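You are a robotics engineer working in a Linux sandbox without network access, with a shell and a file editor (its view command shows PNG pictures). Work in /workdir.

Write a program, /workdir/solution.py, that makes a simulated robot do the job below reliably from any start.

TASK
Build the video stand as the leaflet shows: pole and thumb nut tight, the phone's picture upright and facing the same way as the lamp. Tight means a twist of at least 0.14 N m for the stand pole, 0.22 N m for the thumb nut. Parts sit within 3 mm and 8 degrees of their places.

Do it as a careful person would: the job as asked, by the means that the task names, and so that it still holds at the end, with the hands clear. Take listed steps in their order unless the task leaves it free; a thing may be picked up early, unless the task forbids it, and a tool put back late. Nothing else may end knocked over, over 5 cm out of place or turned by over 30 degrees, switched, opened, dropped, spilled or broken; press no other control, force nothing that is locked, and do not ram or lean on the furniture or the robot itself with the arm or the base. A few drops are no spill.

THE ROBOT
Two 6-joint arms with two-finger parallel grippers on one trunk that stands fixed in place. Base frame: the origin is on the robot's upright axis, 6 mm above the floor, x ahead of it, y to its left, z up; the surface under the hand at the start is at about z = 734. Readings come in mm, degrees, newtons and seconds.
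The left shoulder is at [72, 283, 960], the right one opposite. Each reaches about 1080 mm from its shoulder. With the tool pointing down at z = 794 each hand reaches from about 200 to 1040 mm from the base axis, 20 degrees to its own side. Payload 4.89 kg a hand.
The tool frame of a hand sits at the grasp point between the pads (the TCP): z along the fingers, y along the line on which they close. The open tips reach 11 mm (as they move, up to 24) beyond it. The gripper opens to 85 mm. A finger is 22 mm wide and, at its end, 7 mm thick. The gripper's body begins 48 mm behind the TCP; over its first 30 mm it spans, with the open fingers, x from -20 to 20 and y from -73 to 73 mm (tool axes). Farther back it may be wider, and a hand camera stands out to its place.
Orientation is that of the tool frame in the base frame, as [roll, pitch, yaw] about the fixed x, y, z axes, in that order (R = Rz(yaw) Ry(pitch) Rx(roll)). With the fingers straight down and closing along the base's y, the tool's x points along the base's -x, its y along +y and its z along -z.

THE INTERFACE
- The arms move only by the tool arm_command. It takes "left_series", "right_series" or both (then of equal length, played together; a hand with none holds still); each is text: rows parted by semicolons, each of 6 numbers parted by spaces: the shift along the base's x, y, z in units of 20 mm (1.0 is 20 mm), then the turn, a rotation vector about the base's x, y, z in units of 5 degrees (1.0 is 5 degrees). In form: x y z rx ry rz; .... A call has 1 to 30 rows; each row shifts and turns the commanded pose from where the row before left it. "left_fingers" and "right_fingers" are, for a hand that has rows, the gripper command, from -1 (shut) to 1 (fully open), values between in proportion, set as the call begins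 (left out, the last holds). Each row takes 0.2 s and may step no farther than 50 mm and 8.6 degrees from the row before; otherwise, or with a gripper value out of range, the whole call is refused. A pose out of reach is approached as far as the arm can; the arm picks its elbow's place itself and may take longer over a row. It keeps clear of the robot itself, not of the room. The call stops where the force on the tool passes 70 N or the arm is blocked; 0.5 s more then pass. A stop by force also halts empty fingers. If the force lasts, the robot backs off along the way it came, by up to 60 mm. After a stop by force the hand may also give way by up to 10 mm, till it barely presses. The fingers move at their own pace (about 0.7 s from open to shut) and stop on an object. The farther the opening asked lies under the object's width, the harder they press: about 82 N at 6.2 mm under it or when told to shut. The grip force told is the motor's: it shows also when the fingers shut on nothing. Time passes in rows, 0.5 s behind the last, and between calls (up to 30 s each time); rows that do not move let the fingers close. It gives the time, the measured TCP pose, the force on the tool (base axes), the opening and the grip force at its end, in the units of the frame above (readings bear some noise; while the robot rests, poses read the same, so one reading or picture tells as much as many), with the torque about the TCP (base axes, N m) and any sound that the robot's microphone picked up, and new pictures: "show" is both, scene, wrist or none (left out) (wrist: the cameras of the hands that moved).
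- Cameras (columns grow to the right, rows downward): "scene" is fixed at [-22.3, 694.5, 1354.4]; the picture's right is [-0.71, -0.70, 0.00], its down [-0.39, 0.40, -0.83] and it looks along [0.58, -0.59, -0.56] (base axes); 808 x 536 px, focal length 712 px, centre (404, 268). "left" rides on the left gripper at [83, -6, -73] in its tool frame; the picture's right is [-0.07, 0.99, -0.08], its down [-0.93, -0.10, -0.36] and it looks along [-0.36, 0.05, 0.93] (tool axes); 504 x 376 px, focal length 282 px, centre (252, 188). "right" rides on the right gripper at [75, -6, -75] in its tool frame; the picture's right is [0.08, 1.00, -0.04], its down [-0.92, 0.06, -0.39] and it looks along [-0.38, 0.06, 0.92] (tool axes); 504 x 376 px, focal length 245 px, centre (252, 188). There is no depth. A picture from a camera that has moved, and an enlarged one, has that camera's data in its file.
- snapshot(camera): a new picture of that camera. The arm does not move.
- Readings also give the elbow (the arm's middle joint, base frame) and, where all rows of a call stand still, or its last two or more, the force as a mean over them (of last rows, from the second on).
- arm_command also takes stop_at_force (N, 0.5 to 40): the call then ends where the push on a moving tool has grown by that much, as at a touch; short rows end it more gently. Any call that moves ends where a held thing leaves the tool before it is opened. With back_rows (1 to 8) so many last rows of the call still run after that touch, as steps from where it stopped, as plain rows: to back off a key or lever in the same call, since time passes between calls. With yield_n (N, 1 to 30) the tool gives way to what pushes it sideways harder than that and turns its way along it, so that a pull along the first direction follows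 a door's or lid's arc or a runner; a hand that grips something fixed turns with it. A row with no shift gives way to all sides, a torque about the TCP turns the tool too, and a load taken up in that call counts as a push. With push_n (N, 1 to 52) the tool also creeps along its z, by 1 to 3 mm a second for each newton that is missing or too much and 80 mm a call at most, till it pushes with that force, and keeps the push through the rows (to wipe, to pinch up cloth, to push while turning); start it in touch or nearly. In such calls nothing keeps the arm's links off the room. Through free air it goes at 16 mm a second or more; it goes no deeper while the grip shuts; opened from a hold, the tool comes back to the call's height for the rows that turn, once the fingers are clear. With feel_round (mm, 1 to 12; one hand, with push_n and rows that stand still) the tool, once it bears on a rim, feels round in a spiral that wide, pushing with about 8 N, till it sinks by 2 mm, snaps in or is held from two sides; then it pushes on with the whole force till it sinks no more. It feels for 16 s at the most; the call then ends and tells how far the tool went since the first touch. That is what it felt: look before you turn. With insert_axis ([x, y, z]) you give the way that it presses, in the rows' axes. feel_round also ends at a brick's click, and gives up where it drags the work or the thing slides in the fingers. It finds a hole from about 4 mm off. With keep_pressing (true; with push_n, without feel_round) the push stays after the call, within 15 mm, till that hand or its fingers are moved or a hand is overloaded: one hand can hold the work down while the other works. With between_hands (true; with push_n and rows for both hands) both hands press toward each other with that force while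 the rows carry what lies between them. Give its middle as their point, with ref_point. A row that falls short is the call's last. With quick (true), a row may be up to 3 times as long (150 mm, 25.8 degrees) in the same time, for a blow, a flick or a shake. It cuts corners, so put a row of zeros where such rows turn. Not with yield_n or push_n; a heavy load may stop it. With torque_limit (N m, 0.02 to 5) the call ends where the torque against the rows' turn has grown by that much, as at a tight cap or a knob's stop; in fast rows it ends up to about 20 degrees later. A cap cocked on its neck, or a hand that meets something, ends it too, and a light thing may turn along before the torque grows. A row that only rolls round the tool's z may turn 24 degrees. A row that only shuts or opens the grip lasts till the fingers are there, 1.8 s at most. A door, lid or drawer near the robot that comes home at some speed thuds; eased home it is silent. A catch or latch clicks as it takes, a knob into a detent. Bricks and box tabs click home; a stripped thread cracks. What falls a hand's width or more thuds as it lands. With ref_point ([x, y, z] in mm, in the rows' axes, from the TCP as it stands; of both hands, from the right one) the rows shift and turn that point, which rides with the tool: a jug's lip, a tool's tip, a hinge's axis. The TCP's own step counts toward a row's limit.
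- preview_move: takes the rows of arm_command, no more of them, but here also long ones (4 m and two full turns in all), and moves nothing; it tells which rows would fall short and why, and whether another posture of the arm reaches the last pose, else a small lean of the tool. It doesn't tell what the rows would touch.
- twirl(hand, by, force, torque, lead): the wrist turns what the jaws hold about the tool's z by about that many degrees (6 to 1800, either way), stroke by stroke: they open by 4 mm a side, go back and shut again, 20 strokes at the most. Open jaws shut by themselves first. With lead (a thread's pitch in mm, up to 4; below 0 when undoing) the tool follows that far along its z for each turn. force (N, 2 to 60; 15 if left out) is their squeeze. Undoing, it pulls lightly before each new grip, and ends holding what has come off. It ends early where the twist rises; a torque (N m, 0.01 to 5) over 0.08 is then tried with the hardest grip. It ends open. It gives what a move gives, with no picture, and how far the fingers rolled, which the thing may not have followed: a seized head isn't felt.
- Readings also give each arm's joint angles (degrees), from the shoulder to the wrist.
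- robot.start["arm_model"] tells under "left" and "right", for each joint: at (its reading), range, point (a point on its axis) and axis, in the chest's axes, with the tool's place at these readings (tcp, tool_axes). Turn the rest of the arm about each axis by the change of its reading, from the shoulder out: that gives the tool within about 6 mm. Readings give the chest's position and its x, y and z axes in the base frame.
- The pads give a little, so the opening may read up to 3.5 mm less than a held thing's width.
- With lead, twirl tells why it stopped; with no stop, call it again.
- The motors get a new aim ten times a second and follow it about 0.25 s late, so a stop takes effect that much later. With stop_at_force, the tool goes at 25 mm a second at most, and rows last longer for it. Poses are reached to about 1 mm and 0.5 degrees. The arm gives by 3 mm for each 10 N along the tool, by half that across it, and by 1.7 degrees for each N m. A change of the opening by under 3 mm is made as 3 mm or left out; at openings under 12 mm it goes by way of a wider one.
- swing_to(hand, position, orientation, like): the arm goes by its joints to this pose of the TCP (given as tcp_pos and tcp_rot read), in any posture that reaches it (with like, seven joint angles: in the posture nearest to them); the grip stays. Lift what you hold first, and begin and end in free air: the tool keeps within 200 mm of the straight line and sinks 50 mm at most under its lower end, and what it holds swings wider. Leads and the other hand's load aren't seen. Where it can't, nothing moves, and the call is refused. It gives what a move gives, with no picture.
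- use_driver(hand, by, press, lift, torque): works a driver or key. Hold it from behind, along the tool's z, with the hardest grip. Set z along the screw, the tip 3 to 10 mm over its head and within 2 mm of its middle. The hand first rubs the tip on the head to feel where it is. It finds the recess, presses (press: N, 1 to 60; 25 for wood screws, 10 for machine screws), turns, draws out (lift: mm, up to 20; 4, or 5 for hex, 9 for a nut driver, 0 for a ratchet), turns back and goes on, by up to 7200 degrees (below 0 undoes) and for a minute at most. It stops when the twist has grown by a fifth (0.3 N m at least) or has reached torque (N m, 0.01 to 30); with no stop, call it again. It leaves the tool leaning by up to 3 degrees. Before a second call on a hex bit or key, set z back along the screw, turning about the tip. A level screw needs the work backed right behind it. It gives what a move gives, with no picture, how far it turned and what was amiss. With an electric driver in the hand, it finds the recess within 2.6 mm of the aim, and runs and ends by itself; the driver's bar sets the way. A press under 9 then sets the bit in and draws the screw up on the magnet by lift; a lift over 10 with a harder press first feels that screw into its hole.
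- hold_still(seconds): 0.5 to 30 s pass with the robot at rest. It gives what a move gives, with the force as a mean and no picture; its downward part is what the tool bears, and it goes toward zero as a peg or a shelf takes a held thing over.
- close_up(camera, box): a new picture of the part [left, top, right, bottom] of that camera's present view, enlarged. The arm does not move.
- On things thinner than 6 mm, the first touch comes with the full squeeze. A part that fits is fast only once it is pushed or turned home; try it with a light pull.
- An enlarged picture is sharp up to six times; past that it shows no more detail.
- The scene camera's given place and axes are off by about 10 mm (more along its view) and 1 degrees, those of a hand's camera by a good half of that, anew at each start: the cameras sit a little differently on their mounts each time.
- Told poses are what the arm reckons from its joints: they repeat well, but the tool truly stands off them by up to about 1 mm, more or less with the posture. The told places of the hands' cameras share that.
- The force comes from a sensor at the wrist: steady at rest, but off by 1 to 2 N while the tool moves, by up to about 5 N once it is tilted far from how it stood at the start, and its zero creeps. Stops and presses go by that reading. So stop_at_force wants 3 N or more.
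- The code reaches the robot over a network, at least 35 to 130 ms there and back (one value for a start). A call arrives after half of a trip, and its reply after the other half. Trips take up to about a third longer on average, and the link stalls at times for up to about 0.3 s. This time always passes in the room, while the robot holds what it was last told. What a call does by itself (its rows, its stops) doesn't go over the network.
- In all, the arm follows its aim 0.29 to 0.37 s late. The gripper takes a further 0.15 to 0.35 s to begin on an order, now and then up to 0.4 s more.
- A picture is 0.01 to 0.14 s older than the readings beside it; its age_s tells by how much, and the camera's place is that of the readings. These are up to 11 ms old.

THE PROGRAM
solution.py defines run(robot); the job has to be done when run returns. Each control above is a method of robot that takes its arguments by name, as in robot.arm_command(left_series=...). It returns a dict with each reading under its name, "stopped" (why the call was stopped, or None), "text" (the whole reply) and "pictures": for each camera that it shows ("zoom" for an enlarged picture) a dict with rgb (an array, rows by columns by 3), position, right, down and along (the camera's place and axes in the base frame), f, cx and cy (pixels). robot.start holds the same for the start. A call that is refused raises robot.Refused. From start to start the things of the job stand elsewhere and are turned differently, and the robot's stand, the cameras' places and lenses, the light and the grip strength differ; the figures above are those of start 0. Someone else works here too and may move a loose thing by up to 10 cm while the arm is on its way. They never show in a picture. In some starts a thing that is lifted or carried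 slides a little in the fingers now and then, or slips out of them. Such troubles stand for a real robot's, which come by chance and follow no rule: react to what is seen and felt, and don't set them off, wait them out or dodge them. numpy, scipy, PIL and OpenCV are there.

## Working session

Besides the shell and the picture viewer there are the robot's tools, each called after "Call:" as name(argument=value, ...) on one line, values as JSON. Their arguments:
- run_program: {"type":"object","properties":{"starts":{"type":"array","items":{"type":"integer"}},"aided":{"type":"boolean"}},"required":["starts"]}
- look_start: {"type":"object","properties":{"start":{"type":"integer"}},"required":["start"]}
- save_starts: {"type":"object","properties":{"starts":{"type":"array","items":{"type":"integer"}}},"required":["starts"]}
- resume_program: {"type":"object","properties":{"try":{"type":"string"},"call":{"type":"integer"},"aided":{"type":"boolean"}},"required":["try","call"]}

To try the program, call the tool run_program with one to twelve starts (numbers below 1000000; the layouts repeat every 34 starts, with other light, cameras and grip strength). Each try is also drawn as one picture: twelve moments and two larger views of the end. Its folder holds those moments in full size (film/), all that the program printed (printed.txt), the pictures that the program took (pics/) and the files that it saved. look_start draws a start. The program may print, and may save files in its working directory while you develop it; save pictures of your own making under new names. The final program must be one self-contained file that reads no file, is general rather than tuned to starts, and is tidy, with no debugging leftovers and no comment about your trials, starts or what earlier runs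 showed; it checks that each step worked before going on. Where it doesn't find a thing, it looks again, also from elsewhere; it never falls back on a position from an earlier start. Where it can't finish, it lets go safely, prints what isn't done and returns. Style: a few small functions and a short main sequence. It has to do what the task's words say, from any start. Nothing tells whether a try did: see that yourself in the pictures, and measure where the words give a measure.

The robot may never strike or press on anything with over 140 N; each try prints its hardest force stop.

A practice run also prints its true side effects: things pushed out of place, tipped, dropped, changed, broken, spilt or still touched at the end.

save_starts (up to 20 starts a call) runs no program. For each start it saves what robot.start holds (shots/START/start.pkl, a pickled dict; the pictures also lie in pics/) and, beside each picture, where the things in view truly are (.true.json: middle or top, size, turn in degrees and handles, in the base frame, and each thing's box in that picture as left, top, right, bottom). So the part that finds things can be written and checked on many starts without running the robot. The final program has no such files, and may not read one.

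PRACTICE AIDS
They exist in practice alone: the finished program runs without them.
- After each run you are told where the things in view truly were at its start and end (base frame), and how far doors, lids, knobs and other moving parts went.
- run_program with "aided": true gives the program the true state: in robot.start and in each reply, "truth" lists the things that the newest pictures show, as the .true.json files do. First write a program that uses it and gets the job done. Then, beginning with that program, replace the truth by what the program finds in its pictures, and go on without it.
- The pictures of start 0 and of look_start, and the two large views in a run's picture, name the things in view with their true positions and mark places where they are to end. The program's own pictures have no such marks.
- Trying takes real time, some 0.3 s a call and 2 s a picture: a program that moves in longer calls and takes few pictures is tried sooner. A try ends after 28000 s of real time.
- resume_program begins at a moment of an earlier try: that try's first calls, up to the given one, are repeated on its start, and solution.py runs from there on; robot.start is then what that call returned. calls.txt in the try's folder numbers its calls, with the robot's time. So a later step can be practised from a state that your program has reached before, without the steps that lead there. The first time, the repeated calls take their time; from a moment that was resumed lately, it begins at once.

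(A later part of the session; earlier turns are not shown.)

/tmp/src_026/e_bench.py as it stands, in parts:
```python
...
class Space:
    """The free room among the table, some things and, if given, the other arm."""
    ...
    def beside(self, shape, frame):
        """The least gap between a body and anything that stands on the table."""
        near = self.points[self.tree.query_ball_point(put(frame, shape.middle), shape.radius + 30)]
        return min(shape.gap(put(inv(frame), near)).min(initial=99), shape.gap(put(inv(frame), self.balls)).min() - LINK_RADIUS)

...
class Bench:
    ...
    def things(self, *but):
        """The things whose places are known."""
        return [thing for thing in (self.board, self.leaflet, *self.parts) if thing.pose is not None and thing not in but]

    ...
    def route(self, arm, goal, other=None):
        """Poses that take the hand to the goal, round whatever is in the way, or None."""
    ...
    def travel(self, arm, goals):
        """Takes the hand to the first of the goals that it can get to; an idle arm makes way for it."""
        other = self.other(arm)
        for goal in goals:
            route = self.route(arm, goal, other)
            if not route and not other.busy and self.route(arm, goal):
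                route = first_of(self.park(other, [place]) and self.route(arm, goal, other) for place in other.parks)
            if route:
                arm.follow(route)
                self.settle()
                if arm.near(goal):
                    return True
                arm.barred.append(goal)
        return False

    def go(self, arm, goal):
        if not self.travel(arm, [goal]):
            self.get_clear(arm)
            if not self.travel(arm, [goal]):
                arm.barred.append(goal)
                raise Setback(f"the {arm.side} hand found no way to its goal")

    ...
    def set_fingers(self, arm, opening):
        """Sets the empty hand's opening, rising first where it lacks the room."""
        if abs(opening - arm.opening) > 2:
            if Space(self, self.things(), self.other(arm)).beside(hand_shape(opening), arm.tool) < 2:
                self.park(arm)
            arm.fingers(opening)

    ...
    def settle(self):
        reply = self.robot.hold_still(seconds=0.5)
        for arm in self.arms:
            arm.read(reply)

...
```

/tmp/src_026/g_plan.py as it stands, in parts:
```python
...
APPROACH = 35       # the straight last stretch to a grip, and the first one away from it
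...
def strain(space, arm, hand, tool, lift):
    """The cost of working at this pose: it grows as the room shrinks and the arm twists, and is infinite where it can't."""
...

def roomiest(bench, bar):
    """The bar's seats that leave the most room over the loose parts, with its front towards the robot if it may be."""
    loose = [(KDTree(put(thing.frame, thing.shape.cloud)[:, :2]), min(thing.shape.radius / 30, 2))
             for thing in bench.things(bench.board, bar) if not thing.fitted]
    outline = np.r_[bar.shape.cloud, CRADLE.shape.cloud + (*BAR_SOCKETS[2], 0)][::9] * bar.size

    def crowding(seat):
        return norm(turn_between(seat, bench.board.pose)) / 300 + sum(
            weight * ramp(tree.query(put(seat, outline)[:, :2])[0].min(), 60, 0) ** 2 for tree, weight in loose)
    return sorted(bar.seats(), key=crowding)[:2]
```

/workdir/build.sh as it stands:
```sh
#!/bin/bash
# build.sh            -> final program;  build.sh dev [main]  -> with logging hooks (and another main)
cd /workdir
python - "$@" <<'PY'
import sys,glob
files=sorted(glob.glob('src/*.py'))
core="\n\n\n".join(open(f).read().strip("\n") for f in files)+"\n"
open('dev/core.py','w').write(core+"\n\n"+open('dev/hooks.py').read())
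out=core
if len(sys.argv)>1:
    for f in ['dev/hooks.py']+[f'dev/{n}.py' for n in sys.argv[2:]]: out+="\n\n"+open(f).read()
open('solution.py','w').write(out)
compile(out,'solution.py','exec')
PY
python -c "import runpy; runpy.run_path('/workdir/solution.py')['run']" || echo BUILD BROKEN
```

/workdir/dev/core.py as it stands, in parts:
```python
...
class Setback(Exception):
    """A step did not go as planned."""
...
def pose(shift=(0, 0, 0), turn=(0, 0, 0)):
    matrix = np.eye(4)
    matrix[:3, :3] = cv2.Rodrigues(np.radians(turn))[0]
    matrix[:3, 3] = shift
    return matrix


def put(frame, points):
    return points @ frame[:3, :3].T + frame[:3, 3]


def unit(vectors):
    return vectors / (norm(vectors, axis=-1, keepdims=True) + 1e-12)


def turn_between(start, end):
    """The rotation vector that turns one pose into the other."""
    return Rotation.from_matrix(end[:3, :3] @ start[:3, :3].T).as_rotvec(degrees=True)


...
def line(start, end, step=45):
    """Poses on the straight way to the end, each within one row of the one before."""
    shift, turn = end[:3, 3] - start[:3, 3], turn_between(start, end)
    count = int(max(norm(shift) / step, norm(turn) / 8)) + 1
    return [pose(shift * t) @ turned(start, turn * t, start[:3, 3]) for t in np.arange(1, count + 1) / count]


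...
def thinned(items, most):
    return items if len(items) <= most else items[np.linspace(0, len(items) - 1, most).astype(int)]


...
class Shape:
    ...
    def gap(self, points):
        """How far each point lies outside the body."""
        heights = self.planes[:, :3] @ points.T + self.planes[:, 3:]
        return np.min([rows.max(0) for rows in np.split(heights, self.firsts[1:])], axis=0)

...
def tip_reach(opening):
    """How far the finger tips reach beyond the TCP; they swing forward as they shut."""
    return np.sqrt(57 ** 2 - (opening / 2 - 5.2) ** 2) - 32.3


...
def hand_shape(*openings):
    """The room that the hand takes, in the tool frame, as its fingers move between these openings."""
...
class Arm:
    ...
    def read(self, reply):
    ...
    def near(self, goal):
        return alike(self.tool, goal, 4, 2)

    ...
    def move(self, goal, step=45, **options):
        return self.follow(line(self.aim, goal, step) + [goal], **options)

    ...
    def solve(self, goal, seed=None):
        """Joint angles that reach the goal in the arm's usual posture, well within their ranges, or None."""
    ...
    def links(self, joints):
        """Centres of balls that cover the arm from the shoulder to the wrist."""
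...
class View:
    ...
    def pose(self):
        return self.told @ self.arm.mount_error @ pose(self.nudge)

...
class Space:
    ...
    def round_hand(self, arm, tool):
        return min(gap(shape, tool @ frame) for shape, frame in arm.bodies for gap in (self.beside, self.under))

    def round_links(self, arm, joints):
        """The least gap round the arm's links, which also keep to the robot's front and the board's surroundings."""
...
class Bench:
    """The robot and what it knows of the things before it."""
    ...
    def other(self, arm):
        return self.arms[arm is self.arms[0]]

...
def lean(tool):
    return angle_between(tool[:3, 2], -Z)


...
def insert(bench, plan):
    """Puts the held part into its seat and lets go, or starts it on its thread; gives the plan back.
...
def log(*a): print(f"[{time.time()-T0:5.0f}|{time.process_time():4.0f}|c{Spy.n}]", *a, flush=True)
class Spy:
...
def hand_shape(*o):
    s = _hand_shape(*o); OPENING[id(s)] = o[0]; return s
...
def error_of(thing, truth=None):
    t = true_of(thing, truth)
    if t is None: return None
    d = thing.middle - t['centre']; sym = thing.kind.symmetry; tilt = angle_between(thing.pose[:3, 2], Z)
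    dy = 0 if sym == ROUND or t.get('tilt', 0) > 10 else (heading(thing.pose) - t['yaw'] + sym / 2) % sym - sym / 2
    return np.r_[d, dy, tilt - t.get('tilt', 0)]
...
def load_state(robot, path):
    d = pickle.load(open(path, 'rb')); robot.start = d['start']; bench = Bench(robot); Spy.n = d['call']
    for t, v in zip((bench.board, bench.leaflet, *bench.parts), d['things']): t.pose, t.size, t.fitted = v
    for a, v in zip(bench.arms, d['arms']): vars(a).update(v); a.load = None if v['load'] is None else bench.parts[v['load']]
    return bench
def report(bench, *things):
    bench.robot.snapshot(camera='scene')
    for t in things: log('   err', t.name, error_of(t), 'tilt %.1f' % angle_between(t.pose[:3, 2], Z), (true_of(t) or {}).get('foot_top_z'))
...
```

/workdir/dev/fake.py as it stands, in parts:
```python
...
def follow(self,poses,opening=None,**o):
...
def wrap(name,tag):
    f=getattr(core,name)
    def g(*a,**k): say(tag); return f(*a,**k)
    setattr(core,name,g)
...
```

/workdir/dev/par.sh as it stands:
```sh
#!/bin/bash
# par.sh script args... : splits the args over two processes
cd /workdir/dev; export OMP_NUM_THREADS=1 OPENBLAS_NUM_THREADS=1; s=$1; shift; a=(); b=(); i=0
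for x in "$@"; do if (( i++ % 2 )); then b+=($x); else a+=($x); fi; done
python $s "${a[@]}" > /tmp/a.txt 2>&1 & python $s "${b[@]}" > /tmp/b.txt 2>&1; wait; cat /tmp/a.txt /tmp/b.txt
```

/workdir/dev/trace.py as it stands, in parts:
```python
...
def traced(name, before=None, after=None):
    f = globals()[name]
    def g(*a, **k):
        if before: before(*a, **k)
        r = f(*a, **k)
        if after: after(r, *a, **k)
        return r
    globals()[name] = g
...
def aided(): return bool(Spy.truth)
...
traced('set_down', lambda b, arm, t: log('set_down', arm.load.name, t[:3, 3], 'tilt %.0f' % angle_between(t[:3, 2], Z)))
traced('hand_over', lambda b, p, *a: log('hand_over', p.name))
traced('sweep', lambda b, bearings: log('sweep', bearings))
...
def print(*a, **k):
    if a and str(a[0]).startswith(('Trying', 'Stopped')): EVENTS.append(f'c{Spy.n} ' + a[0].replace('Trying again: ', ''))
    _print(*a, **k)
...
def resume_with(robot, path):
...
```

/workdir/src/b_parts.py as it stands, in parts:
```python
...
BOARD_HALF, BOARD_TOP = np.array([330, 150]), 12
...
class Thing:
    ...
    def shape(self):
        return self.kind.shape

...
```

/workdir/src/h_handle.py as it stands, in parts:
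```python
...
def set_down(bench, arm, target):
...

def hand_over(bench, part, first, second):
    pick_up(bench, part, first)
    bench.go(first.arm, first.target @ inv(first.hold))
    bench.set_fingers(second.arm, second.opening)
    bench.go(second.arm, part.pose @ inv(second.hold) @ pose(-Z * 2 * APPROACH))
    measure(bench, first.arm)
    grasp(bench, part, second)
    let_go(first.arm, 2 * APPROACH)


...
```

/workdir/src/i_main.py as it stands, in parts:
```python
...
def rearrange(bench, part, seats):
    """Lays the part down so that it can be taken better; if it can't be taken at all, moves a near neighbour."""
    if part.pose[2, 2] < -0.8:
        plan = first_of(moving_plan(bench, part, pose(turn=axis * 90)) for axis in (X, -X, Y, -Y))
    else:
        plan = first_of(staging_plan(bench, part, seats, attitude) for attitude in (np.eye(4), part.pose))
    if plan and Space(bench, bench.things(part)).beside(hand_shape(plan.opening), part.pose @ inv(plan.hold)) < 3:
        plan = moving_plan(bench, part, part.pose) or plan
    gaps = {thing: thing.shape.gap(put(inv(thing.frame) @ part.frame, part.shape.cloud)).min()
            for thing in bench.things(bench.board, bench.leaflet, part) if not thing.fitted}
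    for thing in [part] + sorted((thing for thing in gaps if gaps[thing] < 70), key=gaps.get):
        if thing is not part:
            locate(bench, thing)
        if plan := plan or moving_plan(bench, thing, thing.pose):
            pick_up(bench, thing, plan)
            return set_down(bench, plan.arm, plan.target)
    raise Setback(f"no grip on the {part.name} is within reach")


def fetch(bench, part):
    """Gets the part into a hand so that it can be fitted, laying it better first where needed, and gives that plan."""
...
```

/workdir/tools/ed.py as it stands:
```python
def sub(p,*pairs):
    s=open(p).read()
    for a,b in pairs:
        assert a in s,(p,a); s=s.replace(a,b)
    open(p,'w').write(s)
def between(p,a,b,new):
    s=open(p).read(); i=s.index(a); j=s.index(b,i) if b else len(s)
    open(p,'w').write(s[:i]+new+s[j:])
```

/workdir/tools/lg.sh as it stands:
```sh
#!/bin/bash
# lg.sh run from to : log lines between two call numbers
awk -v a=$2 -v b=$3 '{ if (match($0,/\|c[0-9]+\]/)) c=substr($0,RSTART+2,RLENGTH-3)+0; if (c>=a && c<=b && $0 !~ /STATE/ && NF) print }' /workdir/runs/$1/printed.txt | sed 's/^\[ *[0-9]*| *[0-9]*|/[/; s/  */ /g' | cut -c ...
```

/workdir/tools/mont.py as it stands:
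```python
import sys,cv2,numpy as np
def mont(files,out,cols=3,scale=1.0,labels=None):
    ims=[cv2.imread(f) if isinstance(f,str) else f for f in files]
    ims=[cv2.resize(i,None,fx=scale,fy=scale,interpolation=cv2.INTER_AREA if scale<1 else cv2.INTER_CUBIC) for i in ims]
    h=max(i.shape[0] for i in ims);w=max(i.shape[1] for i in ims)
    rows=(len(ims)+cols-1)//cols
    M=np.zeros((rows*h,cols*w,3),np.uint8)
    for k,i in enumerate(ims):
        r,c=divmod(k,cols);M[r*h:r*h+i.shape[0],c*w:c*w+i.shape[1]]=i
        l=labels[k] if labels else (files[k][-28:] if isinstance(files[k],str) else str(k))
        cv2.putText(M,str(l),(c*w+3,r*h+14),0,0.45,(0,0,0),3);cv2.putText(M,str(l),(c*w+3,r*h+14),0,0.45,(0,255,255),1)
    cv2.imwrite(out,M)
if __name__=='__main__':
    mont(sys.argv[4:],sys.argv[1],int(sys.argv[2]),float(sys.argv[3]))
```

View /workdir/runs/035_start13/film.png

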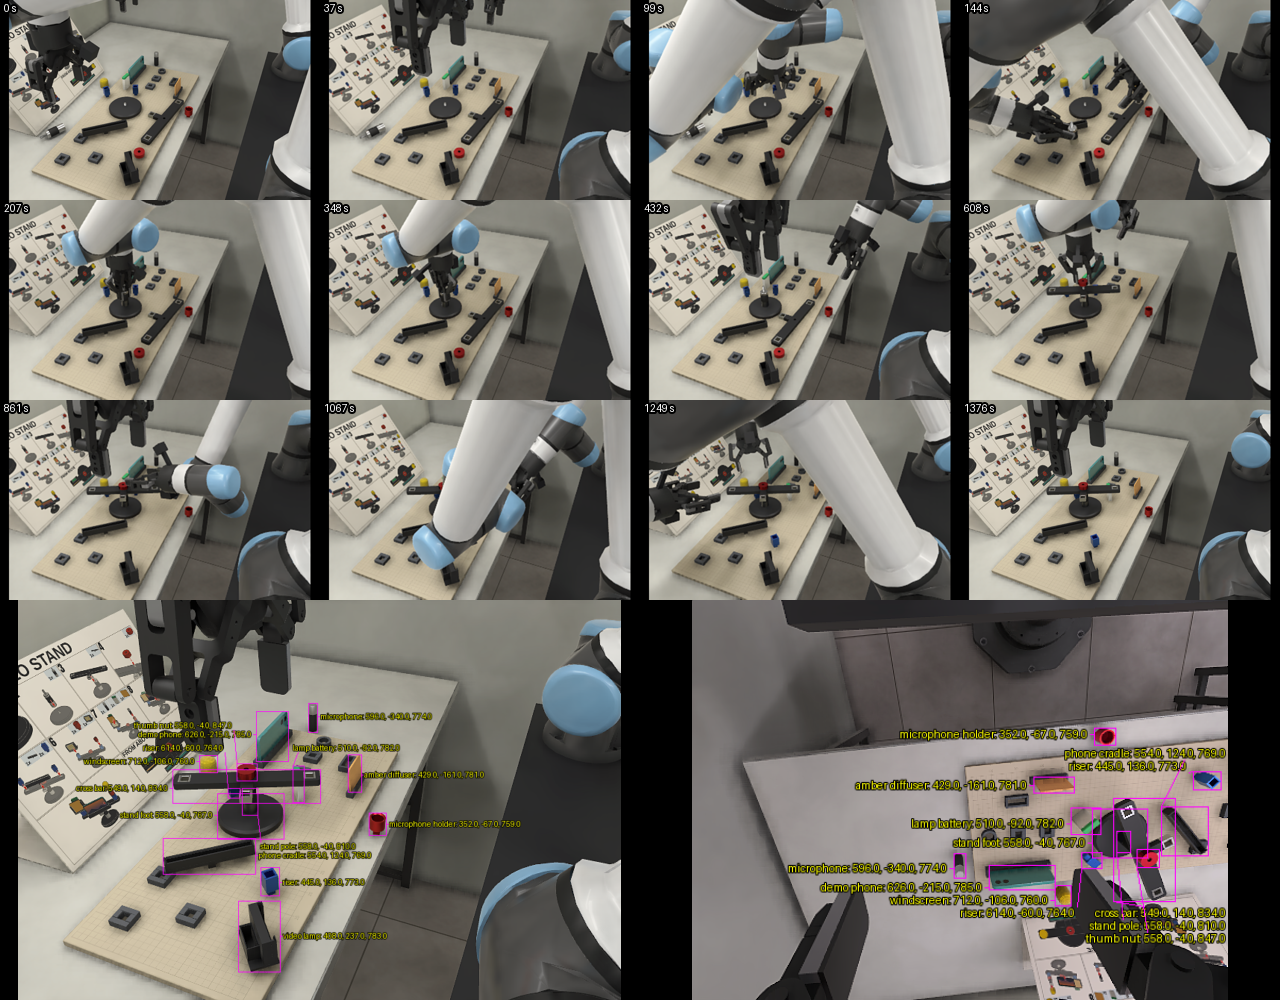

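```bash
cd /workdir && cat dev/mc.py dev/fake.py; tools/lg.sh 035_start13 296 345 215 | grep -v "fit worth" | head -14; grep -c "robot's body" runs/03[045]*/printed.txt runs/028*/printed.txt | grep -v ":0"
```

```text
"""Monte Carlo: a part lies at random at its turn."""
from fake import *
def scatter(b,part,rng):
    while True:
        tilt=[t for t in part.kind.rests if part.kind is LAMP or t[0]%90==0 and t[1]%90==0 and not (t==(0,0) and part.kind in (CRADLE,HOLDER,DIFFUSER))]
        tilt=tilt[rng.integers(len(tilt))]
        att=pose(turn=Z*rng.uniform(0,360))@pose(turn=(*tilt,0)); c=put(att,part.shape.corners*part.size)
        at=np.array([rng.uniform(-380,380),rng.uniform(-170,190),0]); place=b.ground(put(b.board.frame,at))
        part.pose=pose(place-np.r_[c[:,:2].mean(0),c[:,2].min()])@att
        sp=Space(b,b.things(part))
        if sp.beside(part.shape,part.frame)>1 and sp.under(part.shape,part.frame)>-.5 and all(t.shape.gap(put(inv(t.frame),part.middle[None]))[0]>0 for t in b.things(part)): return tilt,at[:2].round()
for seed in map(int,sys.argv[1:]):
    rng=np.random.default_rng(seed); s=[0,1,2,3,4,8,9,10,16,21,24,33][rng.integers(12)]; b=layout(s); i=1+seed%13
    for p in b.parts[1:i]:
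        p.pose=roomiest(b,p)[0] if p.kind is BAR else p.seats()[0]; p.fitted=True
    for a in b.arms: a.aim=a.tool=a.parks[0]; a.joints=a.solve(a.tool)
    part=b.parts[i]; tilt,at=scatter(b,part,rng); d=norm((part.middle-b.parts[0].middle)[:2]); o=one(b,part)
    t=' '.join(o).replace('!! Trying again: ','!').replace(' hand found no way to its goal.',' noway').replace('no grip on the '+part.name+' is within reach.','nogrip')
    if '!' in t or t.count('DOWN')>2 or 'CRASH' in t: print(seed,s,part.name,tilt,at,'foot %.0f'%d,'FAIL' if 'FAIL' in t else '',t[:150],flush=True)
"""Kinematic dry run: perfect vision, perfect arm."""
from off import *
import traceback
OUT=[]
def say(*a): OUT.append(' '.join(map(str,a)))
def follow(self,poses,opening=None,**o):
    if opening is not None: self.opening=max(opening,getattr(self,'stop',0))
    for p in poses:
        j=self.solve(p,self.joints)
        if j is None:
            j=self.solve(p)
            if j is None: FAULT[0]+=1; continue
        self.joints=j
    self.aim=self.tool=poses[-1]; ROWS[0]+=len(poses)+2.5
    if self.load: self.load.pose=self.tool@self.hold
ROWS=[0]; FAULT=[0]
Arm.follow=follow; Bench.settle=lambda s:None
Bench.close_view=lambda s,arm,t,span:NS(eye=arm.eye,project=lambda p:np.zeros(2),grain=1,agreement=lambda t,*a:-abs(turn_between(t.pose,s.parts[2].pose)[2]))
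core.fit=lambda groups,views,*a,**k:[.6*bool(views)]*len(groups); core.phone_marks=lambda *a:0
_g=core.grasp
def grasp(b,part,plan):
    say('%s%.1f %.0f/%.0f'%(plan.arm.side[0],plan.cost,lean(part.pose@inv(plan.hold)),lean(plan.target@inv(plan.hold)))+('' if part is CUR[0] else '('+part.name[-5:]+')'))
    plan.arm.stop=plan.width; _g(b,part,plan)
core.grasp=grasp
def lower(arm,target,depth): arm.move(target@inv(arm.hold)); return 0
core.lower=lower; core.catch_thread=lambda *a:True
def screw(b,part,plan): b.park(b.other(plan.arm)) or say('NOPARK'); core.let_go(plan.arm); return True
core.screw_tight=screw
def wrap(name,tag):
    f=getattr(core,name)
    def g(*a,**k): say(tag); return f(*a,**k)
    setattr(core,name,g)
wrap('set_down','DOWN'); wrap('hand_over','RELAY')
_cv=core.close_views
def close_views(b,t):
    v=_cv(b,t)
    if len(v)<2: say('VIEWS%d'%len(v))
    return v
core.close_views=close_views
_m=core.measure
def measure(b,arm,*g):
    o=b.other(arm); p=put(inv(o.tool@o.mount),arm.load.pose[:3,3])
    if p[2]>420 or norm(p[:2])>.6*p[2]: say('NOWATCH')
    return _m(b,arm,*g)
core.measure=measure
core.print=lambda *a:say('!!',*a) if not a[0].startswith('The') else None
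core.sweep=lambda *a:[]; core.search=lambda *a:None
CUR=[None]
def one(b,part):
    CUR[0]=part; OUT.clear(); t0=time.time()
    try: core.install(b,part)
    except Setback as e: say('FAIL',e)
    except Exception: say('CRASH',traceback.format_exc()[-330:]); say('x')
    if not part.fitted:
        for a in b.arms: a.load=None
        part.pose=part.seats()[0]; part.fitted=True
    if time.time()-t0>8: say('%.0fs'%(time.time()-t0))
    return list(OUT)
def layout(s):
    f=f'/workdir/dev/rec/state{s}.pkl'
    if not os.path.exists(f):
        import subprocess; subprocess.run([sys.executable,'-c',f"from t5 import *;b=loaded({s})[0];save_state(b,'tmp{s}');os.rename('state_tmp{s}.pkl','{f}')"])
    return load_state(NS(Refused=KeyboardInterrupt),f)
def brief(part,o): return part.name[-6:]+' '+' '.join(o)[:420]+'; ' if len(o)>(3 if part.kind is POLE else 1) or float(o[0][1:].split()[0])>12 else ''
if __name__=='__main__':
    for s in sys.argv[1:]:
        b=layout(s); ROWS[0]=FAULT[0]=0; print(s,end=': ')
        for part in b.parts[1:]:
            if part.pose is not None: print(brief(part,one(b,part)),end='')
        print('| faults',FAULT[0],flush=True)
[c296] fit grasp thumb nut 0.67 moved [-0.3 0.5 0.7] [-0. -0. -0.2]
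[c302] held d [0.2 0.8 0.2] F [-0.5, 0.2, 0.3] M [-0.03, -0.06, 0.02] open 30.7 44.9
[c309] fit measure thumb nut 0.69 moved [ 0. -0. -0.] [-0. -0. 0.4] stand pole 0.55 moved [-0.3 -0. 0.3] [-0. -0. -0.2]
[c314] lowered 7.8 d [ 0.2 -0.5 7.8] F [-0.6, -0.2, 0.5] M [0.04, -0.08, 0.02] open 30.7 44.7
[c314] start roll 34 lean 0.4 slack -0.1
[c319] pull d [ 0.1 0.1 -4.5] F [-2.3, -1.7, -6.8] M [-0.23, 0.02, 0.01] open 30.7 45.5
[c320] pull d [0.1 0. 0. ] F [-2.8, -1.9, -6.8] M [-0.21, 0.01, 0.01] open 30.7 44.7
[c320] caught True rise 6.5 roll 155 d [0.5 0.1 8.5] F [-2.8, -1.9, -6.8] M [-0.21, 0.01, 0.01] open 30.7 44.7
[c321] TRUE d pole [558.0, -3.0, 810.0] y64.0 t0 [771.0, 849.0]; mb nut [558.0, -3.0, 854.0] y177.0 t0 [846.0, 862.0];
[c326] < twirl ['hand', 'by', 'force', 'torque', 'lead'] fingers rolled: 900.0 | strokes: 6
[c327] < twirl ['hand', 'by', 'force', 'torque', 'lead'] fingers rolled: 900.0 | strokes: 6
[c328] < twirl ['hand', 'by', 'force', 'torque', 'lead'] fingers rolled: 128.0 | strokes: 3 | stopped: the twist at the wrist rose to the torque asked for
[c328] snug roll 91 d [0.3 0.2 4.2] F [-0.9, -0.1, -0.1] M [0.0, -0.11, 0.01] open 46.1 0.1
[c329] TRUE d foot [558.0, -3.0, 767.0] y-71.0 t0 [754.0, 781.0]; d pole [558.0, -3.0, 810.0] y64.0 t0 [771.0, 849.0]; ss bar [548.0, 14.0, 834.0] y-153.0 t0 [828.0, 840.0]; mb nut [558.0, -3.0, 847.0] y0.0 t0 [840.
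runs/034_start13/printed.txt:9
runs/035_start13/printed.txt:14
runs/035_start23/printed.txt:1
```

```bash
cd /workdir && tools/lg.sh 035_start13 330 364 260 | cut -c1-260; grep "robot's body" runs/034_start13/printed.txt | head -3 | cut -c1-300; cd dev; python - <<'EOF'
from off import *
b=load_state(NS(Refused=KeyboardInterrupt),"/workdir/runs/035_start13/state_lamps_riser.pkl")
a=b.arms[1]
print(len(a.barred)); 
for t in a.barred: print(t[:3,3],'lean %.0f'%lean(t),t[:3,2],end=' '); bb=a.barred; a.barred=[]; j=a.solve(t); a.barred=bb; L=a.links(j); print(j, 'minr %.0f'%np.maximum(norm(L[:,:2],axis=1)-110,L[:,2]-1020).min(), L[np.maximum(norm(L[:,:2],axis=1)-110,L[:,2]-1020).argmin()])
print(a.joints)
EOF
```

```text
[c346] tighten True 0.48 push 18 roll 102 d [ 0.3 -0.2 -0.9] F [-0.7, -2.0, 5.8] M [0.01, 0.0, 0.41] open 28.8 44.7
[c346] Mz 0 17 17 17 16 30 32 29 39 42 44 44 48 50
[c347] TRUE d foot [558.0, -4.0, 767.0] y-71.0 t0 [754.0, 781.0]; d pole [558.0, -3.0, 810.0] y64.0 t0 [771.0, 849.0]; ss bar [549.0, 14.0, 834.0] y-153.0 t0 [828.0, 840.0]; mb nut [558.0, -3.0, 847.0] y-16.0 t0 [840.0, 855.0];
[c356] fit locate_bar cross bar 0.54 moved [ 0.6 -0.8 -0.2] [ 0. -0. -0.8]
[c361] < arm_command [] right hand out of reach, approached as far as the arm can: row 21 (row 21: the arm would meet the robot's body; short by 8.0 mm and 4.0 degrees)
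[c363] < arm_command [] right hand out of reach, approached as far as the arm can: row 2 (row 2: the arm would meet the robot's body; short by 10.0 mm and 8.0 degrees)
[ 1148| 122|c312]    < arm_command [] right hand out of reach, approached as far as the arm can: row 22 (row 22: the arm would meet the robot's body; short by 6.0 mm and 3.0 degrees)
[ 1150| 122|c314]    < arm_command [] right hand out of reach, approached as far as the arm can: row 2 (row 2: the arm would meet the robot's body; short by 10.0 mm and 7.0 degrees)
[ 1152| 122|c316]    < arm_command [] right hand out of reach, approached as far as the arm can: row 2 (row 2: the arm would meet the robot's body; short by 24.0 mm and 0.0 degrees)
14
[469.9  19.7 864.7] lean 75 [ 0.9 -0.3 -0.3] [  55.3   51.9    0.   110.4  213.9  155.4 -144.2] minr 97 [  61.1 -176.5 1117.4]
[534.1  17.1 935. ] lean 25 [ 0.3 -0.3 -0.9] [ 39.8  26.7   0.   92.1 121.3 114.9  84.3] minr 147 [  45.1 -252.9 1149.9]
[581.6 -27.2 935. ] lean 25 [-0.3  0.3 -0.9] [  16.9   28.7    0.    84.8  101.2   68.1 -120.5] minr 171 [  78.6 -270.2 1071.9]
[621.7 -70.4 864.7] lean 75 [-0.7  0.7 -0.3] [ 3.9 55.8  0.  61.4 49.4 43.3 16.5] minr 177 [  50.6 -282.4  960.1]
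[556.7  27.4 935. ] lean 25 [ 0.  -0.4 -0.9] [ 37.5  37.4   0.   69.8  91.4 109.6 130.2] minr 135 [  78.5 -232.1 1128.9]
[580.   18.7 935. ] lean 25 [-0.3 -0.3 -0.9] [ 30.9  43.8   0.   56.7  76.1  95.9 167.2] minr 144 [ 140.5 -211.  1144.2]
[590.3  -3.9 935. ] lean 25 [-0.4 -0.  -0.9] [  23.2   39.8    0.    63.8   80.5   80.4 -158.8] minr 162 [ 106.  -250.4 1090.7]
[556.6  -5.3 940.8] lean 5 [ 0.1 -0.1 -1. ] [ 29.8  24.6   0.   90.6 116.5  94.8  74.7] minr 155 [  68.3 -256.4 1153.4]
[502.   52.5 894.9] lean 55 [ 0.6 -0.6 -0.6] [ 52.5  38.2   0.   89.9 117.6 144.3 -77.1] minr 124 [  30.7 -231.8 1127.1]
[559.1  -4.7 940.8] lean 5 [-0.1  0.1 -1. ] [  26.1   25.     0.    89.1  112.5   85.3 -109. ] minr 159 [  80.3 -256.6 1152.6]
[613.7 -62.5 894.9] lean 55 [-0.6  0.6 -0.6] [ 6.8 42.6  0.  73.5 74.7 49.9 36.1] minr 176 [  43.8 -283.1  960.1]
[556.7  -4.3 940.8] lean 5 [ 0.  -0.1 -1. ] [ 29.6  26.2   0.   87.1 110.8  94.3 119.7] minr 154 [  73.5 -253.7 1150.7]
[559.   75.1 894.9] lean 55 [-0.  -0.8 -0.6] [ 45.3  64.4   0.   31.3  50.3 125.2 -29.6] minr 91 [ 151.  -132.4 1088.7]
[557.6  -3.7 940.8] lean 5 [-0.1 -0.1 -1. ] [ 28.6  27.1   0.   85.1 107.2  91.4 163.6] minr 155 [  79.2 -252.6 1149.3]
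[  27.1   26.6    0.    86.   108.2   87.6 -153.4]
```

```bash
cd /workdir && for d in runs/028_* runs/030_* runs/034_* runs/035_*; do s=${d##*start}; [ -f dev/rec/state$s.pkl ] || cp $d/state_survey.pkl dev/rec/state$s.pkl; done; ls dev/rec/state*.pkl | wc -l
python - <<'EOF'
import sys; sys.path.insert(0,'tools')
from ed import *
sub('dev/mc.py',("at=np.array([rng.uniform(-380,380),rng.uniform(-170,190),0]);","at=put(inv(b.board.frame),b.parts[0].middle)*(1,1,0)+np.r_[rng.normal(0,85,2),0];"),
("s=[0,1,2,3,4,8,9,10,16,21,24,33][rng.integers(12)]","s=rng.integers(25)"),
("i=1+seed%13","i=3+seed%11"),
("'FAIL' if 'FAIL' in t else '',t[:150]","'FAIL' if 'FAIL' in t else '',t[:90]"))
EOF
timeout 570 dev/par.sh mc.py $(seq 1000 1109) | cut -c1-170
```

```text
26
```

```bash
cd /workdir && sleep 200; pgrep -f mc.py | wc -l; cat /tmp/a.txt /tmp/b.txt | cut -c1-170
```

```text
0
1006 12 video lamp (0, 0) [101. -34.] foot 111 FAIL r0.8 3/3(fuser) DOWN l0.8 3/3(fuser) DOWN !nogrip !nogrip !nogrip !nogrip !nogrip !nogrip 
1008 8 amber diffuser (90, 0) [  76. -116.] foot 132 FAIL !nogrip !nogrip !nogrip !nogrip !nogrip !nogrip !nogrip !nogrip !nogrip !nogrip FAIL the a
1012 18 thumb nut (180, 0) [-176.   55.] foot 130  l5.8 15/15 DOWN l10.4 30/60 DOWN r10.3 47/45 DOWN l1.9 0/0 18s
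1036 9 microphone's riser (180, 0) [114.  73.] foot 168  r10.1 30/60 DOWN r2.1 15/15 DOWN r0.9 0/0 DOWN r0.9 0/0 DOWN !the microphone's riser can't
1042 18 lamp battery (180, 0) [56. 81.] foot 100 FAIL r0.4 0/0(creen) DOWN !nogrip !nogrip !nogrip !nogrip !nogrip !nogrip !nogrip !nogrip !nogr
1056 16 thumb nut (180, 0) [ -91. -111.] foot 208  r10.0 30/61 DOWN l0.4 0/0 DOWN l0.1 0/0 DOWN l6.3 60/30 DOWN !the thumb nut can't be taken
1066 23 demo phone (90, 0) [112. -51.] foot 149 FAIL !nogrip !nogrip !nogrip !nogrip !nogrip !nogrip !nogrip !nogrip !nogrip !nogrip FAIL the d
1070 3 phone cradle (180, 0) [53. 29.] foot 72 FAIL r3.1 15/15(older) DOWN r0.3 0/0(older) DOWN r0.4 0/0(older) DOWN !nogrip !nogrip !nogrip !
1074 13 amber diffuser (90, 0) [ 11. -81.] foot 109 FAIL !nogrip !nogrip !nogrip !nogrip !nogrip !nogrip !nogrip !nogrip !nogrip !nogrip FAIL the a
1076 11 windscreen (90, 0) [-149.   26.] foot 138 FAIL !nogrip !nogrip !nogrip !nogrip !nogrip !nogrip !nogrip !nogrip !nogrip !nogrip FAIL the w
1078 22 thumb nut (180, 0) [94. 42.] foot 94  l0.8 0/0 DOWN l8.7 30/60 DOWN l7.0 45/45 DOWN l1.6 0/0 21s
1084 5 microphone (90, 0) [86. 86.] foot 80 FAIL r0.8 0/0(phone) DOWN !nogrip !nogrip !nogrip !nogrip !nogrip !nogrip !nogrip !nogrip !nogr
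1088 2 demo phone (90, 0) [  53. -101.] foot 136 FAIL !nogrip !nogrip !nogrip !nogrip !nogrip !nogrip !nogrip !nogrip !nogrip !nogrip FAIL the d
1090 7 lamp's riser (180, 0) [-97. 108.] foot 78  l8.2 45/45 DOWN l1.1 0/0 DOWN l1.0 0/0 DOWN l12.3 45/45 14s
1001 22 thumb nut (180, 0) [109.  29.] foot 110  r0.6 0/0 DOWN l0.4 0/0 DOWN l9.1 30/60 DOWN l7.0 45/45 DOWN !the thumb nut can't be taken 
1019 8 amber diffuser (90, 0) [-45.  89.] foot 123 FAIL l0.6 0/0(creen) DOWN !nogrip !nogrip !nogrip !nogrip !nogrip !nogrip !nogrip !nogrip !nogr
1031 22 lamp battery (180, 0) [65. 98.] foot 80 FAIL !nogrip !nogrip !nogrip !nogrip !nogrip !nogrip !nogrip !nogrip !nogrip !nogrip FAIL the l
1041 22 amber diffuser (90, 0) [ -8. 251.] foot 187 FAIL !nogrip !nogrip !nogrip !nogrip !nogrip !nogrip !nogrip !nogrip !nogrip !nogrip FAIL the a
1043 16 windscreen (180, 0) [ 93. -26.] foot 87  l8.2 45/45 !the left noway r8.2 45/47 DOWN l10.9 47/45 34s
1047 3 microphone's riser (90, 0) [63. 23.] foot 88 FAIL r0.2 0/0(older) DOWN !nogrip !nogrip !nogrip !nogrip !nogrip !nogrip !nogrip !nogrip !nogr
1049 23 microphone holder (90, 0) [-25. -49.] foot 79 FAIL !nogrip !nogrip !nogrip !nogrip !nogrip !nogrip !nogrip !nogrip !nogrip !nogrip FAIL the m
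1055 11 demo phone (-90, 0) [ 74. -55.] foot 110 FAIL !nogrip !nogrip !nogrip !nogrip !nogrip !nogrip !nogrip !nogrip !nogrip !nogrip FAIL the d
1059 16 phone cradle (180, 0) [-7. -9.] foot 76 FAIL !nogrip !nogrip !nogrip !nogrip !nogrip !nogrip !nogrip !nogrip !nogrip !nogrip FAIL the p
1063 10 amber diffuser (90, 0) [85.  4.] foot 115 FAIL r0.3 0/0(phone) DOWN l0.6 0/0(phone) DOWN !nogrip !nogrip !nogrip !nogrip !nogrip !nogrip 
1069 13 microphone's riser (90, 0) [106.  49.] foot 90  r0.7 0/0(ttery) DOWN r1.2 0/0 DOWN r8.3 45/45 !the right noway l8.4 45/45
1075 22 lamp battery (180, 0) [ 93. 126.] foot 116 FAIL r9.4 45/45 DOWN l2.0 15/15 DOWN l1.9 15/15 DOWN l1.7 15/15 DOWN !the lamp battery can't be
1077 18 demo phone (-90, 0) [-108.  -71.] foot 135 FAIL !nogrip !nogrip !nogrip !nogrip !nogrip !nogrip !nogrip !nogrip !nogrip !nogrip FAIL the d
```

```bash
cd /workdir && python - <<'EOF'
import sys; sys.path.insert(0,'tools')
from ed import *
sub('src/g_plan.py',('''def roomiest(bench, bar):''','''def free_shifts(bench, part):
    """The shifts by which the part can slide without meeting anything or leaving the board; into the most room first."""
    space, points = Space(bench, bench.things(part)), put(part.frame, thinned(part.shape.cloud, 80))
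    from_above = KDTree(space.points[:, :2])

    def room(shift):
        within = BOARD_HALF - np.abs(put(inv(bench.board.frame), part.middle + shift)[:2])
        return np.array([within.min() - 20, *(gap(part.shape, pose(shift) @ part.frame) for gap in (space.beside, space.under))])
    least = room(0 * X).clip(max=0) - 1
    shifts = [put(pose(turn=Z * bearing), X * length) for length in (30, 60, 90) for bearing in range(0, 360, 20)]
    return sorted((shift for shift in shifts if all((room(shift * k / 6) > least).all() for k in range(6, 0, -1))),
                  key=lambda shift: norm(shift) / 10 - from_above.query((points + shift)[:, :2])[0].clip(max=70).mean())


def shoving_plan(bench, part):
    """A way to push the part into more room with the tips of the shut fingers, as (arm, tool, shift), or None."""
    hand, everything, space = hand_shape(0), Space(bench, bench.things()), Space(bench, bench.things(part))
    points = put(part.frame, part.shape.cloud)
    level = points[:, 2].min() + min(5, 0.45 * np.ptp(points[:, 2]))
    for shift in free_shifts(bench, part):
        way, offsets = unit(shift), (points - part.middle) * (1, 1, 0)
        behind = part.middle + way * ((offsets @ way)[norm(np.cross(offsets, way), axis=1) < 12].min() - 14)
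        for slant, bearing, roll in product((0, 25, 45, 60), range(0, 360, 30), range(0, 360, 90)):
            tool = pose(behind, Z * bearing) @ pose(turn=Y * (180 - slant)) @ pose(-Z * tip_reach(0), Z * roll)
            tool[2, 3] += level - put(tool, hand.corners)[:, 2].min()
            if (slant or not roll) and all(space.beside(hand, pose(shift * k / 6) @ tool) > 2 for k in range(7)):
                for arm in bench.arms:
                    if strain(everything, arm, hand, tool, 0) + strain(space, arm, hand, pose(shift) @ tool, 0) < 16:
                        return arm, tool, shift
    return None


def roomiest(bench, bar):'''))
sub('src/h_handle.py',('''def hand_over(''','''def shove(bench, part, arm, tool, shift):
    bench.set_fingers(arm, 0)
    bench.go(arm, tool @ pose(-Z * APPROACH))
    if not arm.move(tool, stop_at_force=8):
        arm.move(pose(shift) @ tool, step=5, stop_at_force=8)
        part.pose = pose((arm.tool - tool)[:3, 3] - 5 * unit(shift)) @ part.pose
        arm.move(tool, step=20)
    arm.move(tool @ pose(-Z * APPROACH), step=10)


def hand_over('''))
sub('src/i_main.py',('''if it can't be taken at all, moves a near neighbour."""''','''if it can't be taken at all, moves a near neighbour or shoves it."""'''),
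('''            return set_down(bench, plan.arm, plan.target)
    raise Setback(f"no grip on the {part.name} is within reach")
''','''            return set_down(bench, plan.arm, plan.target)
    if not (way := shoving_plan(bench, part)):
        raise Setback(f"no grip on the {part.name} is within reach")
    return shove(bench, part, *way)
'''))
sub('src/e_bench.py',('''        """Takes the hand to the first of the goals that it can get to; an idle arm makes way for it."""
''','''        """Takes the hand to the first of the goals that it can get to, coming back from the others; an idle arm makes way."""
'''),('''            if route:
                arm.follow(route)
                self.settle()
                if arm.near(goal):
                    return True
                arm.barred.append(goal)
''','''            if route:
                start = arm.aim
                arm.follow(route)
                self.settle()
                if arm.near(goal):
                    return True
                arm.barred.append(goal)
                got = np.argmin([norm((tool - arm.tool)[:3, 3]) + 5 * norm(turn_between(tool, arm.tool)) for tool in route])
                arm.follow([tool for a, b in pairwise([arm.aim, *route[:got][::-1], start, start]) for tool in line(a, b)])
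'''))
sub('dev/fake.py',("wrap('set_down','DOWN');","wrap('shove','SHOVE'); wrap('set_down','DOWN');"),("float(o[0][1:].split()[0])>12","o[0]=='SHOVE' or float(o[0][1:].split()[0])>12"))
sub('dev/mc.py',("if '!' in t or","if '!' in t or 'SHOVE' in t or"),("t[:90]","t[:110],t[-4:]"))
sub('dev/trace.py',("traced('hand_over',","traced('shove', lambda b, p, arm, tool, shift: (EVENTS.append(f'c{Spy.n} shove'), log('shove', p.name, arm.side, 'lean %.0f' % lean(tool), shift, error_of(p) if aided() else '')), lambda r, b, p, *a: aided() and report(b, p))\ntraced('hand_over',"))
EOF
./build.sh dev trace; timeout 570 dev/par.sh mc.py 1006 1008 1042 1066 1070 1074 1076 1084 1088 1019 1031 1041 1047 1049 1055 1059 1063 1077 | cut -c1-200
```

```text
1006 12 video lamp (0, 0) [101. -34.] foot 111  r0.8 3/3(fuser) DOWN l0.8 3/3(fuser) DOWN SHOVE !the left noway SHOVE !the right noway SHOVE r4.5 30/30 21s  21s
1042 18 lamp battery (180, 0) [56. 81.] foot 100 FAIL r0.4 0/0(creen) DOWN SHOVE r9.1 45/45 DOWN !the right noway DOWN DOWN DOWN DOWN !nogrip !nogrip !nogrip !nogri 141s
1070 3 phone cradle (180, 0) [53. 29.] foot 72  r3.1 15/15(older) DOWN r0.3 0/0(older) DOWN r0.4 0/0(older) DOWN SHOVE !the phone cradle can't be taken the wa  26s
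1076 11 windscreen (90, 0) [-149.   26.] foot 138  SHOVE l1.0 15/15 DOWN l7.5 45/45 10s  10s
1088 2 demo phone (90, 0) [  53. -101.] foot 136  SHOVE SHOVE RELAY l3.6 0/45 r4.1 45/15 5/15
1031 22 lamp battery (180, 0) [65. 98.] foot 80 FAIL !nogrip !nogrip !nogrip !nogrip !nogrip !nogrip !nogrip !nogrip !nogrip !nogrip FAIL the lamp battery could no  99s
1047 3 microphone's riser (90, 0) [63. 23.] foot 88  r0.2 0/0(older) DOWN SHOVE r10.1 45/45 DOWN l9.0 45/45 9s 5 9s
1055 11 demo phone (-90, 0) [ 74. -55.] foot 110  SHOVE !the left noway SHOVE RELAY r2.5 0/45 l1.6 45/15 5/15
1063 10 amber diffuser (90, 0) [85.  4.] foot 115  r0.3 0/0(phone) DOWN l0.6 0/0(phone) DOWN SHOVE RELAY r0.5 0/45 l4.9 45/0 10s  10s
1008 8 amber diffuser (90, 0) [  76. -116.] foot 132  SHOVE SHOVE RELAY l0.7 0/45 r4.8 45/0 45/0
1066 23 demo phone (90, 0) [112. -51.] foot 149  SHOVE RELAY l7.8 0/45 r1.2 45/15 5/15
1074 13 amber diffuser (90, 0) [ 11. -81.] foot 109  SHOVE !the left noway SHOVE SHOVE RELAY l2.0 0/45 r5.2 45/0 45/0
1084 5 microphone (90, 0) [86. 86.] foot 80  r0.8 0/0(phone) DOWN SHOVE r0.2 0/0(creen) DOWN SHOVE !the microphone can't be taken the way it has to go in.   27s
1019 8 amber diffuser (90, 0) [-45.  89.] foot 123  l0.6 0/0(creen) DOWN SHOVE SHOVE RELAY l5.4 0/45 r4.8 45/0 9s 0 9s
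1041 22 amber diffuser (90, 0) [ -8. 251.] foot 187  SHOVE SHOVE SHOVE RELAY r4.0 0/45 l4.6 45/0 15s  15s
1049 23 microphone holder (90, 0) [-25. -49.] foot 79  SHOVE l4.5 21/21 DOWN l9.4 45/45 10s  10s
1059 16 phone cradle (180, 0) [-7. -9.] foot 76  SHOVE l7.4 45/45 DOWN r19.8 45/45 14s  14s
1077 18 demo phone (-90, 0) [-108.  -71.] foot 135 FAIL SHOVE RELAY l11.6 0/45 !the left noway RELAY l12.0 0/45 !the left noway RELAY r14.4 0/45 !the right noway r7.5  20s
```

```bash
cd /workdir && cat > dev/main_x.py <<'EOF'
_load = load_state
def load_state(robot, path):
    b = _load(robot, path); Spy.n = 417
    for a in b.arms: a.aim = None
    b.settle(); return b
def run(robot): resume_with(robot, '/workdir/runs/035_start13/state_lamps_riser.pkl')
EOF
./build.sh dev trace main_x; cd dev; cat > t_dbg.py <<'EOF'
import sys
from fake import *
_go=Bench.go
def go(s,arm,goal):
    a=arm.aim
    try: _go(s,arm,goal)
    except Setback:
        bar=arm.barred; arm.barred=[]; sp=Space(s,s.things(arm.load),s.other(arm)); j=arm.solve(goal); arm.barred=bar
        print(' noway',sys._getframe(1).f_code.co_name,arm.side,'from',a[:3,3],'->',arm.aim[:3,3],'goal',goal[:3,3],'room %.0f'%sp.round_hand(arm,goal),'links',j is not None and round(sp.round_links(arm,j)),'barred',len(bar),'j',arm.joints.round(),j is not None and j.round(),'other',s.other(arm).tool[:3,3]); raise
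Bench.go=go
exec(open('mc.py').read())
EOF
timeout 500 python t_dbg.py 1077 1055 1074 2>&1 | cut -c1-330 | head -12
```

```text
 noway grasp left from [383.5 203.5 893.9] -> [358.5 246.8 993.9] goal [368.  175.5 804.1] room 2 links 85 barred 1 j [ -11.  -23.    0.  131.   96.   68. -118.] [ 19.   9.   0. 140. 148.  90. -73.] other [ 330. -340. 1180.]
 noway grasp left from [383.5 203.5 893.9] -> [358.5 246.8 993.9] goal [368.  175.5 804.1] room 2 links 85 barred 2 j [ -11.  -23.    0.  131.   96.   68. -118.] [ 19.   9.   0. 140. 148.  90. 107.] other [ 330. -340. 1180.]
 noway grasp right from [ 330. -340. 1180.] -> [ 330. -340. 1280.] goal [368.  175.5 804.1] room 2 links 64 barred 1 j [-12. -28.   0.  89.  62.  90. -12.] [ 51.  37.   0.  93. 130.  90. 142.] other [ 330.  340. 1180.]
 noway grasp right from [ 330. -340. 1280.] -> [ 330. -340. 1380.] goal [368.  175.5 804.1] room 2 links 64 barred 2 j [-12. -20.   0.  68.  48.  90. -12.] [ 51.  37.   0.  93. 130.  90. -38.] other [ 330.  340. 1180.]
 noway grasp left from [292.8 171.2 893.9] -> [292.8 171.2 993.9] goal [368.  224.7 804.1] room 22 links 95 barred 3 j [ 38. -25.   0. 139. 130. 110.  50.] [ 11.   5.   0. 144. 149.  90. -80.] other [ 330. -340. 1180.]
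 noway grasp left from [292.8 171.2 893.9] -> [292.8 171.2 993.9] goal [368.  224.7 804.1] room 22 links 95 barred 4 j [ 38. -25.   0. 139. 130. 110.  50.] [ 11.   5.   0. 144. 149.  90. 100.] other [ 330. -340. 1180.]
 noway grasp right from [ 330. -340. 1180.] -> [ 330. -340. 1280.] goal [368.  224.7 804.1] room 22 links 54 barred 3 j [-12. -28.   0.  89.  62.  90. -12.] [ 54.  42.   0.  84. 126.  90. 145.] other [ 330.  340. 1180.]
 noway grasp right from [ 330. -340. 1280.] -> [ 330. -340. 1380.] goal [368.  224.7 804.1] room 22 links 54 barred 4 j [-12. -20.   0.  68.  48.  90. -12.] [ 54.  42.   0.  84. 126.  90. -35.] other [ 330.  340. 1180.]
1077 18 demo phone (-90, 0) [-108.  -71.] foot 135 FAIL SHOVE RELAY l11.6 0/45 !the left noway RELAY l12.0 0/45 !the left noway RELAY r14.4 0/45 !the right noway r7.5  25s
 noway shove left from [ 330.  340. 1180.] -> [ 330.  340. 1280.] goal [ 673.6 -149.3  792. ] room 12 links -80 barred 1 j [-12. -28.   0.  89.  62.  90. -12.] [ 45.  72.   0.  33.  91. 133.  21.] other [562.9 -44.2 872.3]
1055 11 demo phone (-90, 0) [ 74. -55.] foot 110  SHOVE !the left noway SHOVE RELAY r2.5 0/45 l1.6 45/15 10s  10s
 noway shove left from [ 330.  340. 1180.] -> [ 330.  340. 1280.] goal [398.2 -60.5 802.7] room -5 links -38 barred 1 j [-12. -28.   0.  89.  62.  90. -12.] [ 56.  39.   0. 121. 189. 126.  46.] other [413.9  22.4 857.2]
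```

Call:
resume_program(try="035_start13", call=417, aided=true)

```text
start 13: the program ran to its end; ended at 2576 s after 817 calls; force stops 0; side effects: none; picture: runs/036_start13/film.png
truly, at the start (base frame, mm): stand foot middle [557.0, -3.0, 767.0], turned -72.0 degrees; cross bar middle [432.0, -3.0, 760.0], turned 84.0 degrees; riser middle [655.0, -40.0, 773.0], turned 52.0 degrees; riser middle [565.0, -92.0, 773.0], turned 116.0 degrees; phone cradle middle [554.0, 124.0, 769.0], turned 43.0 degrees; demo phone middle [625.0, -215.0, 785.0], turned 92.0 degrees; video lamp middle [408.0, 237.0, 783.0], turned -45.0 degrees; amber diffuser middle [428.0, -160.0, 781.0], turned -88.0 degrees; lamp battery middle [618.0, -118.0, 782.0], turned -92.0 degrees; microphone holder middle [352.0, -67.0, 759.0], turned 104.0 degrees; microphone middle [596.0, -340.0, 774.0], turned -170.0 degrees; windscreen middle [712.0, -106.0, 760.0]; stand pole middle [708.0, 190.0, 755.0], turned 66.0 degrees; thumb nut middle [418.0, 162.0, 762.0], turned -60.0 degrees; beige work board middle [526.0, 5.0, 755.0], turned -88.0 degrees; video stand leaflet middle [856.0, 15.0, 875.0], turned -86.0 degrees
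truly, at the end (base frame, mm): stand foot middle [558.0, -4.0, 767.0], turned -71.0 degrees; cross bar middle [549.0, 14.0, 834.0], turned -153.0 degrees; riser middle [445.0, 137.0, 773.0], turned -37.0 degrees; riser middle [614.0, -60.0, 764.0], turned 139.0 degrees; phone cradle middle [554.0, 124.0, 769.0], turned 43.0 degrees; demo phone middle [626.0, -215.0, 785.0], turned 92.0 degrees; video lamp middle [408.0, 237.0, 783.0], turned -46.0 degrees; amber diffuser middle [429.0, -161.0, 781.0], turned -88.0 degrees; lamp battery middle [510.0, -91.0, 782.0], turned 131.0 degrees; microphone holder middle [352.0, -67.0, 759.0], turned 104.0 degrees; microphone middle [596.0, -340.0, 774.0], turned -170.0 degrees; windscreen middle [712.0, -106.0, 760.0]; stand pole middle [558.0, -4.0, 810.0], turned 64.0 degrees; thumb nut middle [558.0, -4.0, 847.0], turned -16.0 degrees
-----------------------------------------------------------------------------------------------------------------------------------------------------------------------------------------------------------------------------------------------------------------------------------------------------------------------------------------------------------------------------------------------------------------------------------------------------------------------------------------------------------------------------------------------------------------------------------------------------------------------------------------------------------------------------------------------------------------------------------------------------------------------------------------------------------------------------------------------------------------------------------------------------------------------------------------------------------------------------------------------------------------------------------------------------------------------------------------------------------------------------------------------------------------------------------------------------------------------------------------------------------------------------------------------------------------------------------------------------------------------------------------------------------------------------------------------------------------------------------------------------------------------
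[ 2360| 256|c1234] VERDICT BAD ["lamp's riser", "microphone's riser", 'phone cradle', 'microphone holder', 'video lamp', 'microphone', 'amber diffuser', 'lamp battery', 'windscreen', 'demo phone', 'video lamp yaw', 'demo phone yaw'] | riser 136.4/90 riser 202.6/0 radle 116.3/0 older 227.6/0  lamp 361.1/0 phone 366.5/0 fuser 390.4/7 ttery 348.1/0 creen 263.8/0 phone 346.9/0 yaw 107 yaw -115 turns [-71.0, 64.0, -16.0] were []
EVENTS c544 shove c559 shove c574 the lamp's riser can't be taken the way it has to go in. c586 shove c601 shove c616 shove c631 shove c646 the lamp's riser can't be taken the way it has to go in. c658 shove c673 shove c688 shove c704 shove c719 the lamp's riser can't be taken the way it has to go in. c731 shove c746 shove c761 shove c776 shove c791 the lamp's riser can't be taken the way it has to go in. c803 shove c818 shove c833 shove c848 shove c863 the lamp's riser can't be taken the way it has to go in. c875 shove c890 shove c905 shove c920 shove c935 the lamp's riser can't be taken the way it
```

```bash
cd /workdir && tools/lg.sh 036_start13 540 575 260; sed -n 126,140p runs/036_start13/calls.txt; tail -3 runs/036_start13/calls.txt
```

```text
[c544] sight lamp's riser 2 views [0.1 0.1 0.1 0. 0. ]
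[c544] shove lamp's riser right lean 60 [ 5.2 -29.5 0. ] [0.1 0.1 0.1 0. 0. ]
[c552] err lamp's riser [ 3.4 -24.9 0.3 0. 0. ] tilt 90.0 [754.0, 773.0]
[c559] sight lamp's riser 2 views [ 0.1 0.5 -0.1 0. -0. ]
[c559] shove lamp's riser right lean 60 [ 5.2 -29.5 0. ] [ 0.1 0.5 -0.1 0. -0. ]
[c567] err lamp's riser [ 3.3 -24.2 -0.2 0. -0. ] tilt 90.0 [754.0, 773.0]
[c574] sight lamp's riser 2 views [ 0.1 0.5 -0.1 0. 0. ]
Trying again: the lamp's riser can't be taken the way it has to go in.
126 208.2 s arm_command
127 213.7 s arm_command
128 214.8 s arm_command
129 216.7 s arm_command
130 217.8 s arm_command
131 217.9 s snapshot
132 220.2 s arm_command
133 221.3 s arm_command
134 222.4 s arm_command
135 223.5 s arm_command
136 224.6 s arm_command
137 225.8 s arm_command
138 291.2 s twirl
139 329.4 s twirl
140 329.5 s snapshot
1232 2575.4 s snapshot
1233 2575.5 s snapshot
1234 2575.5 s snapshot
```

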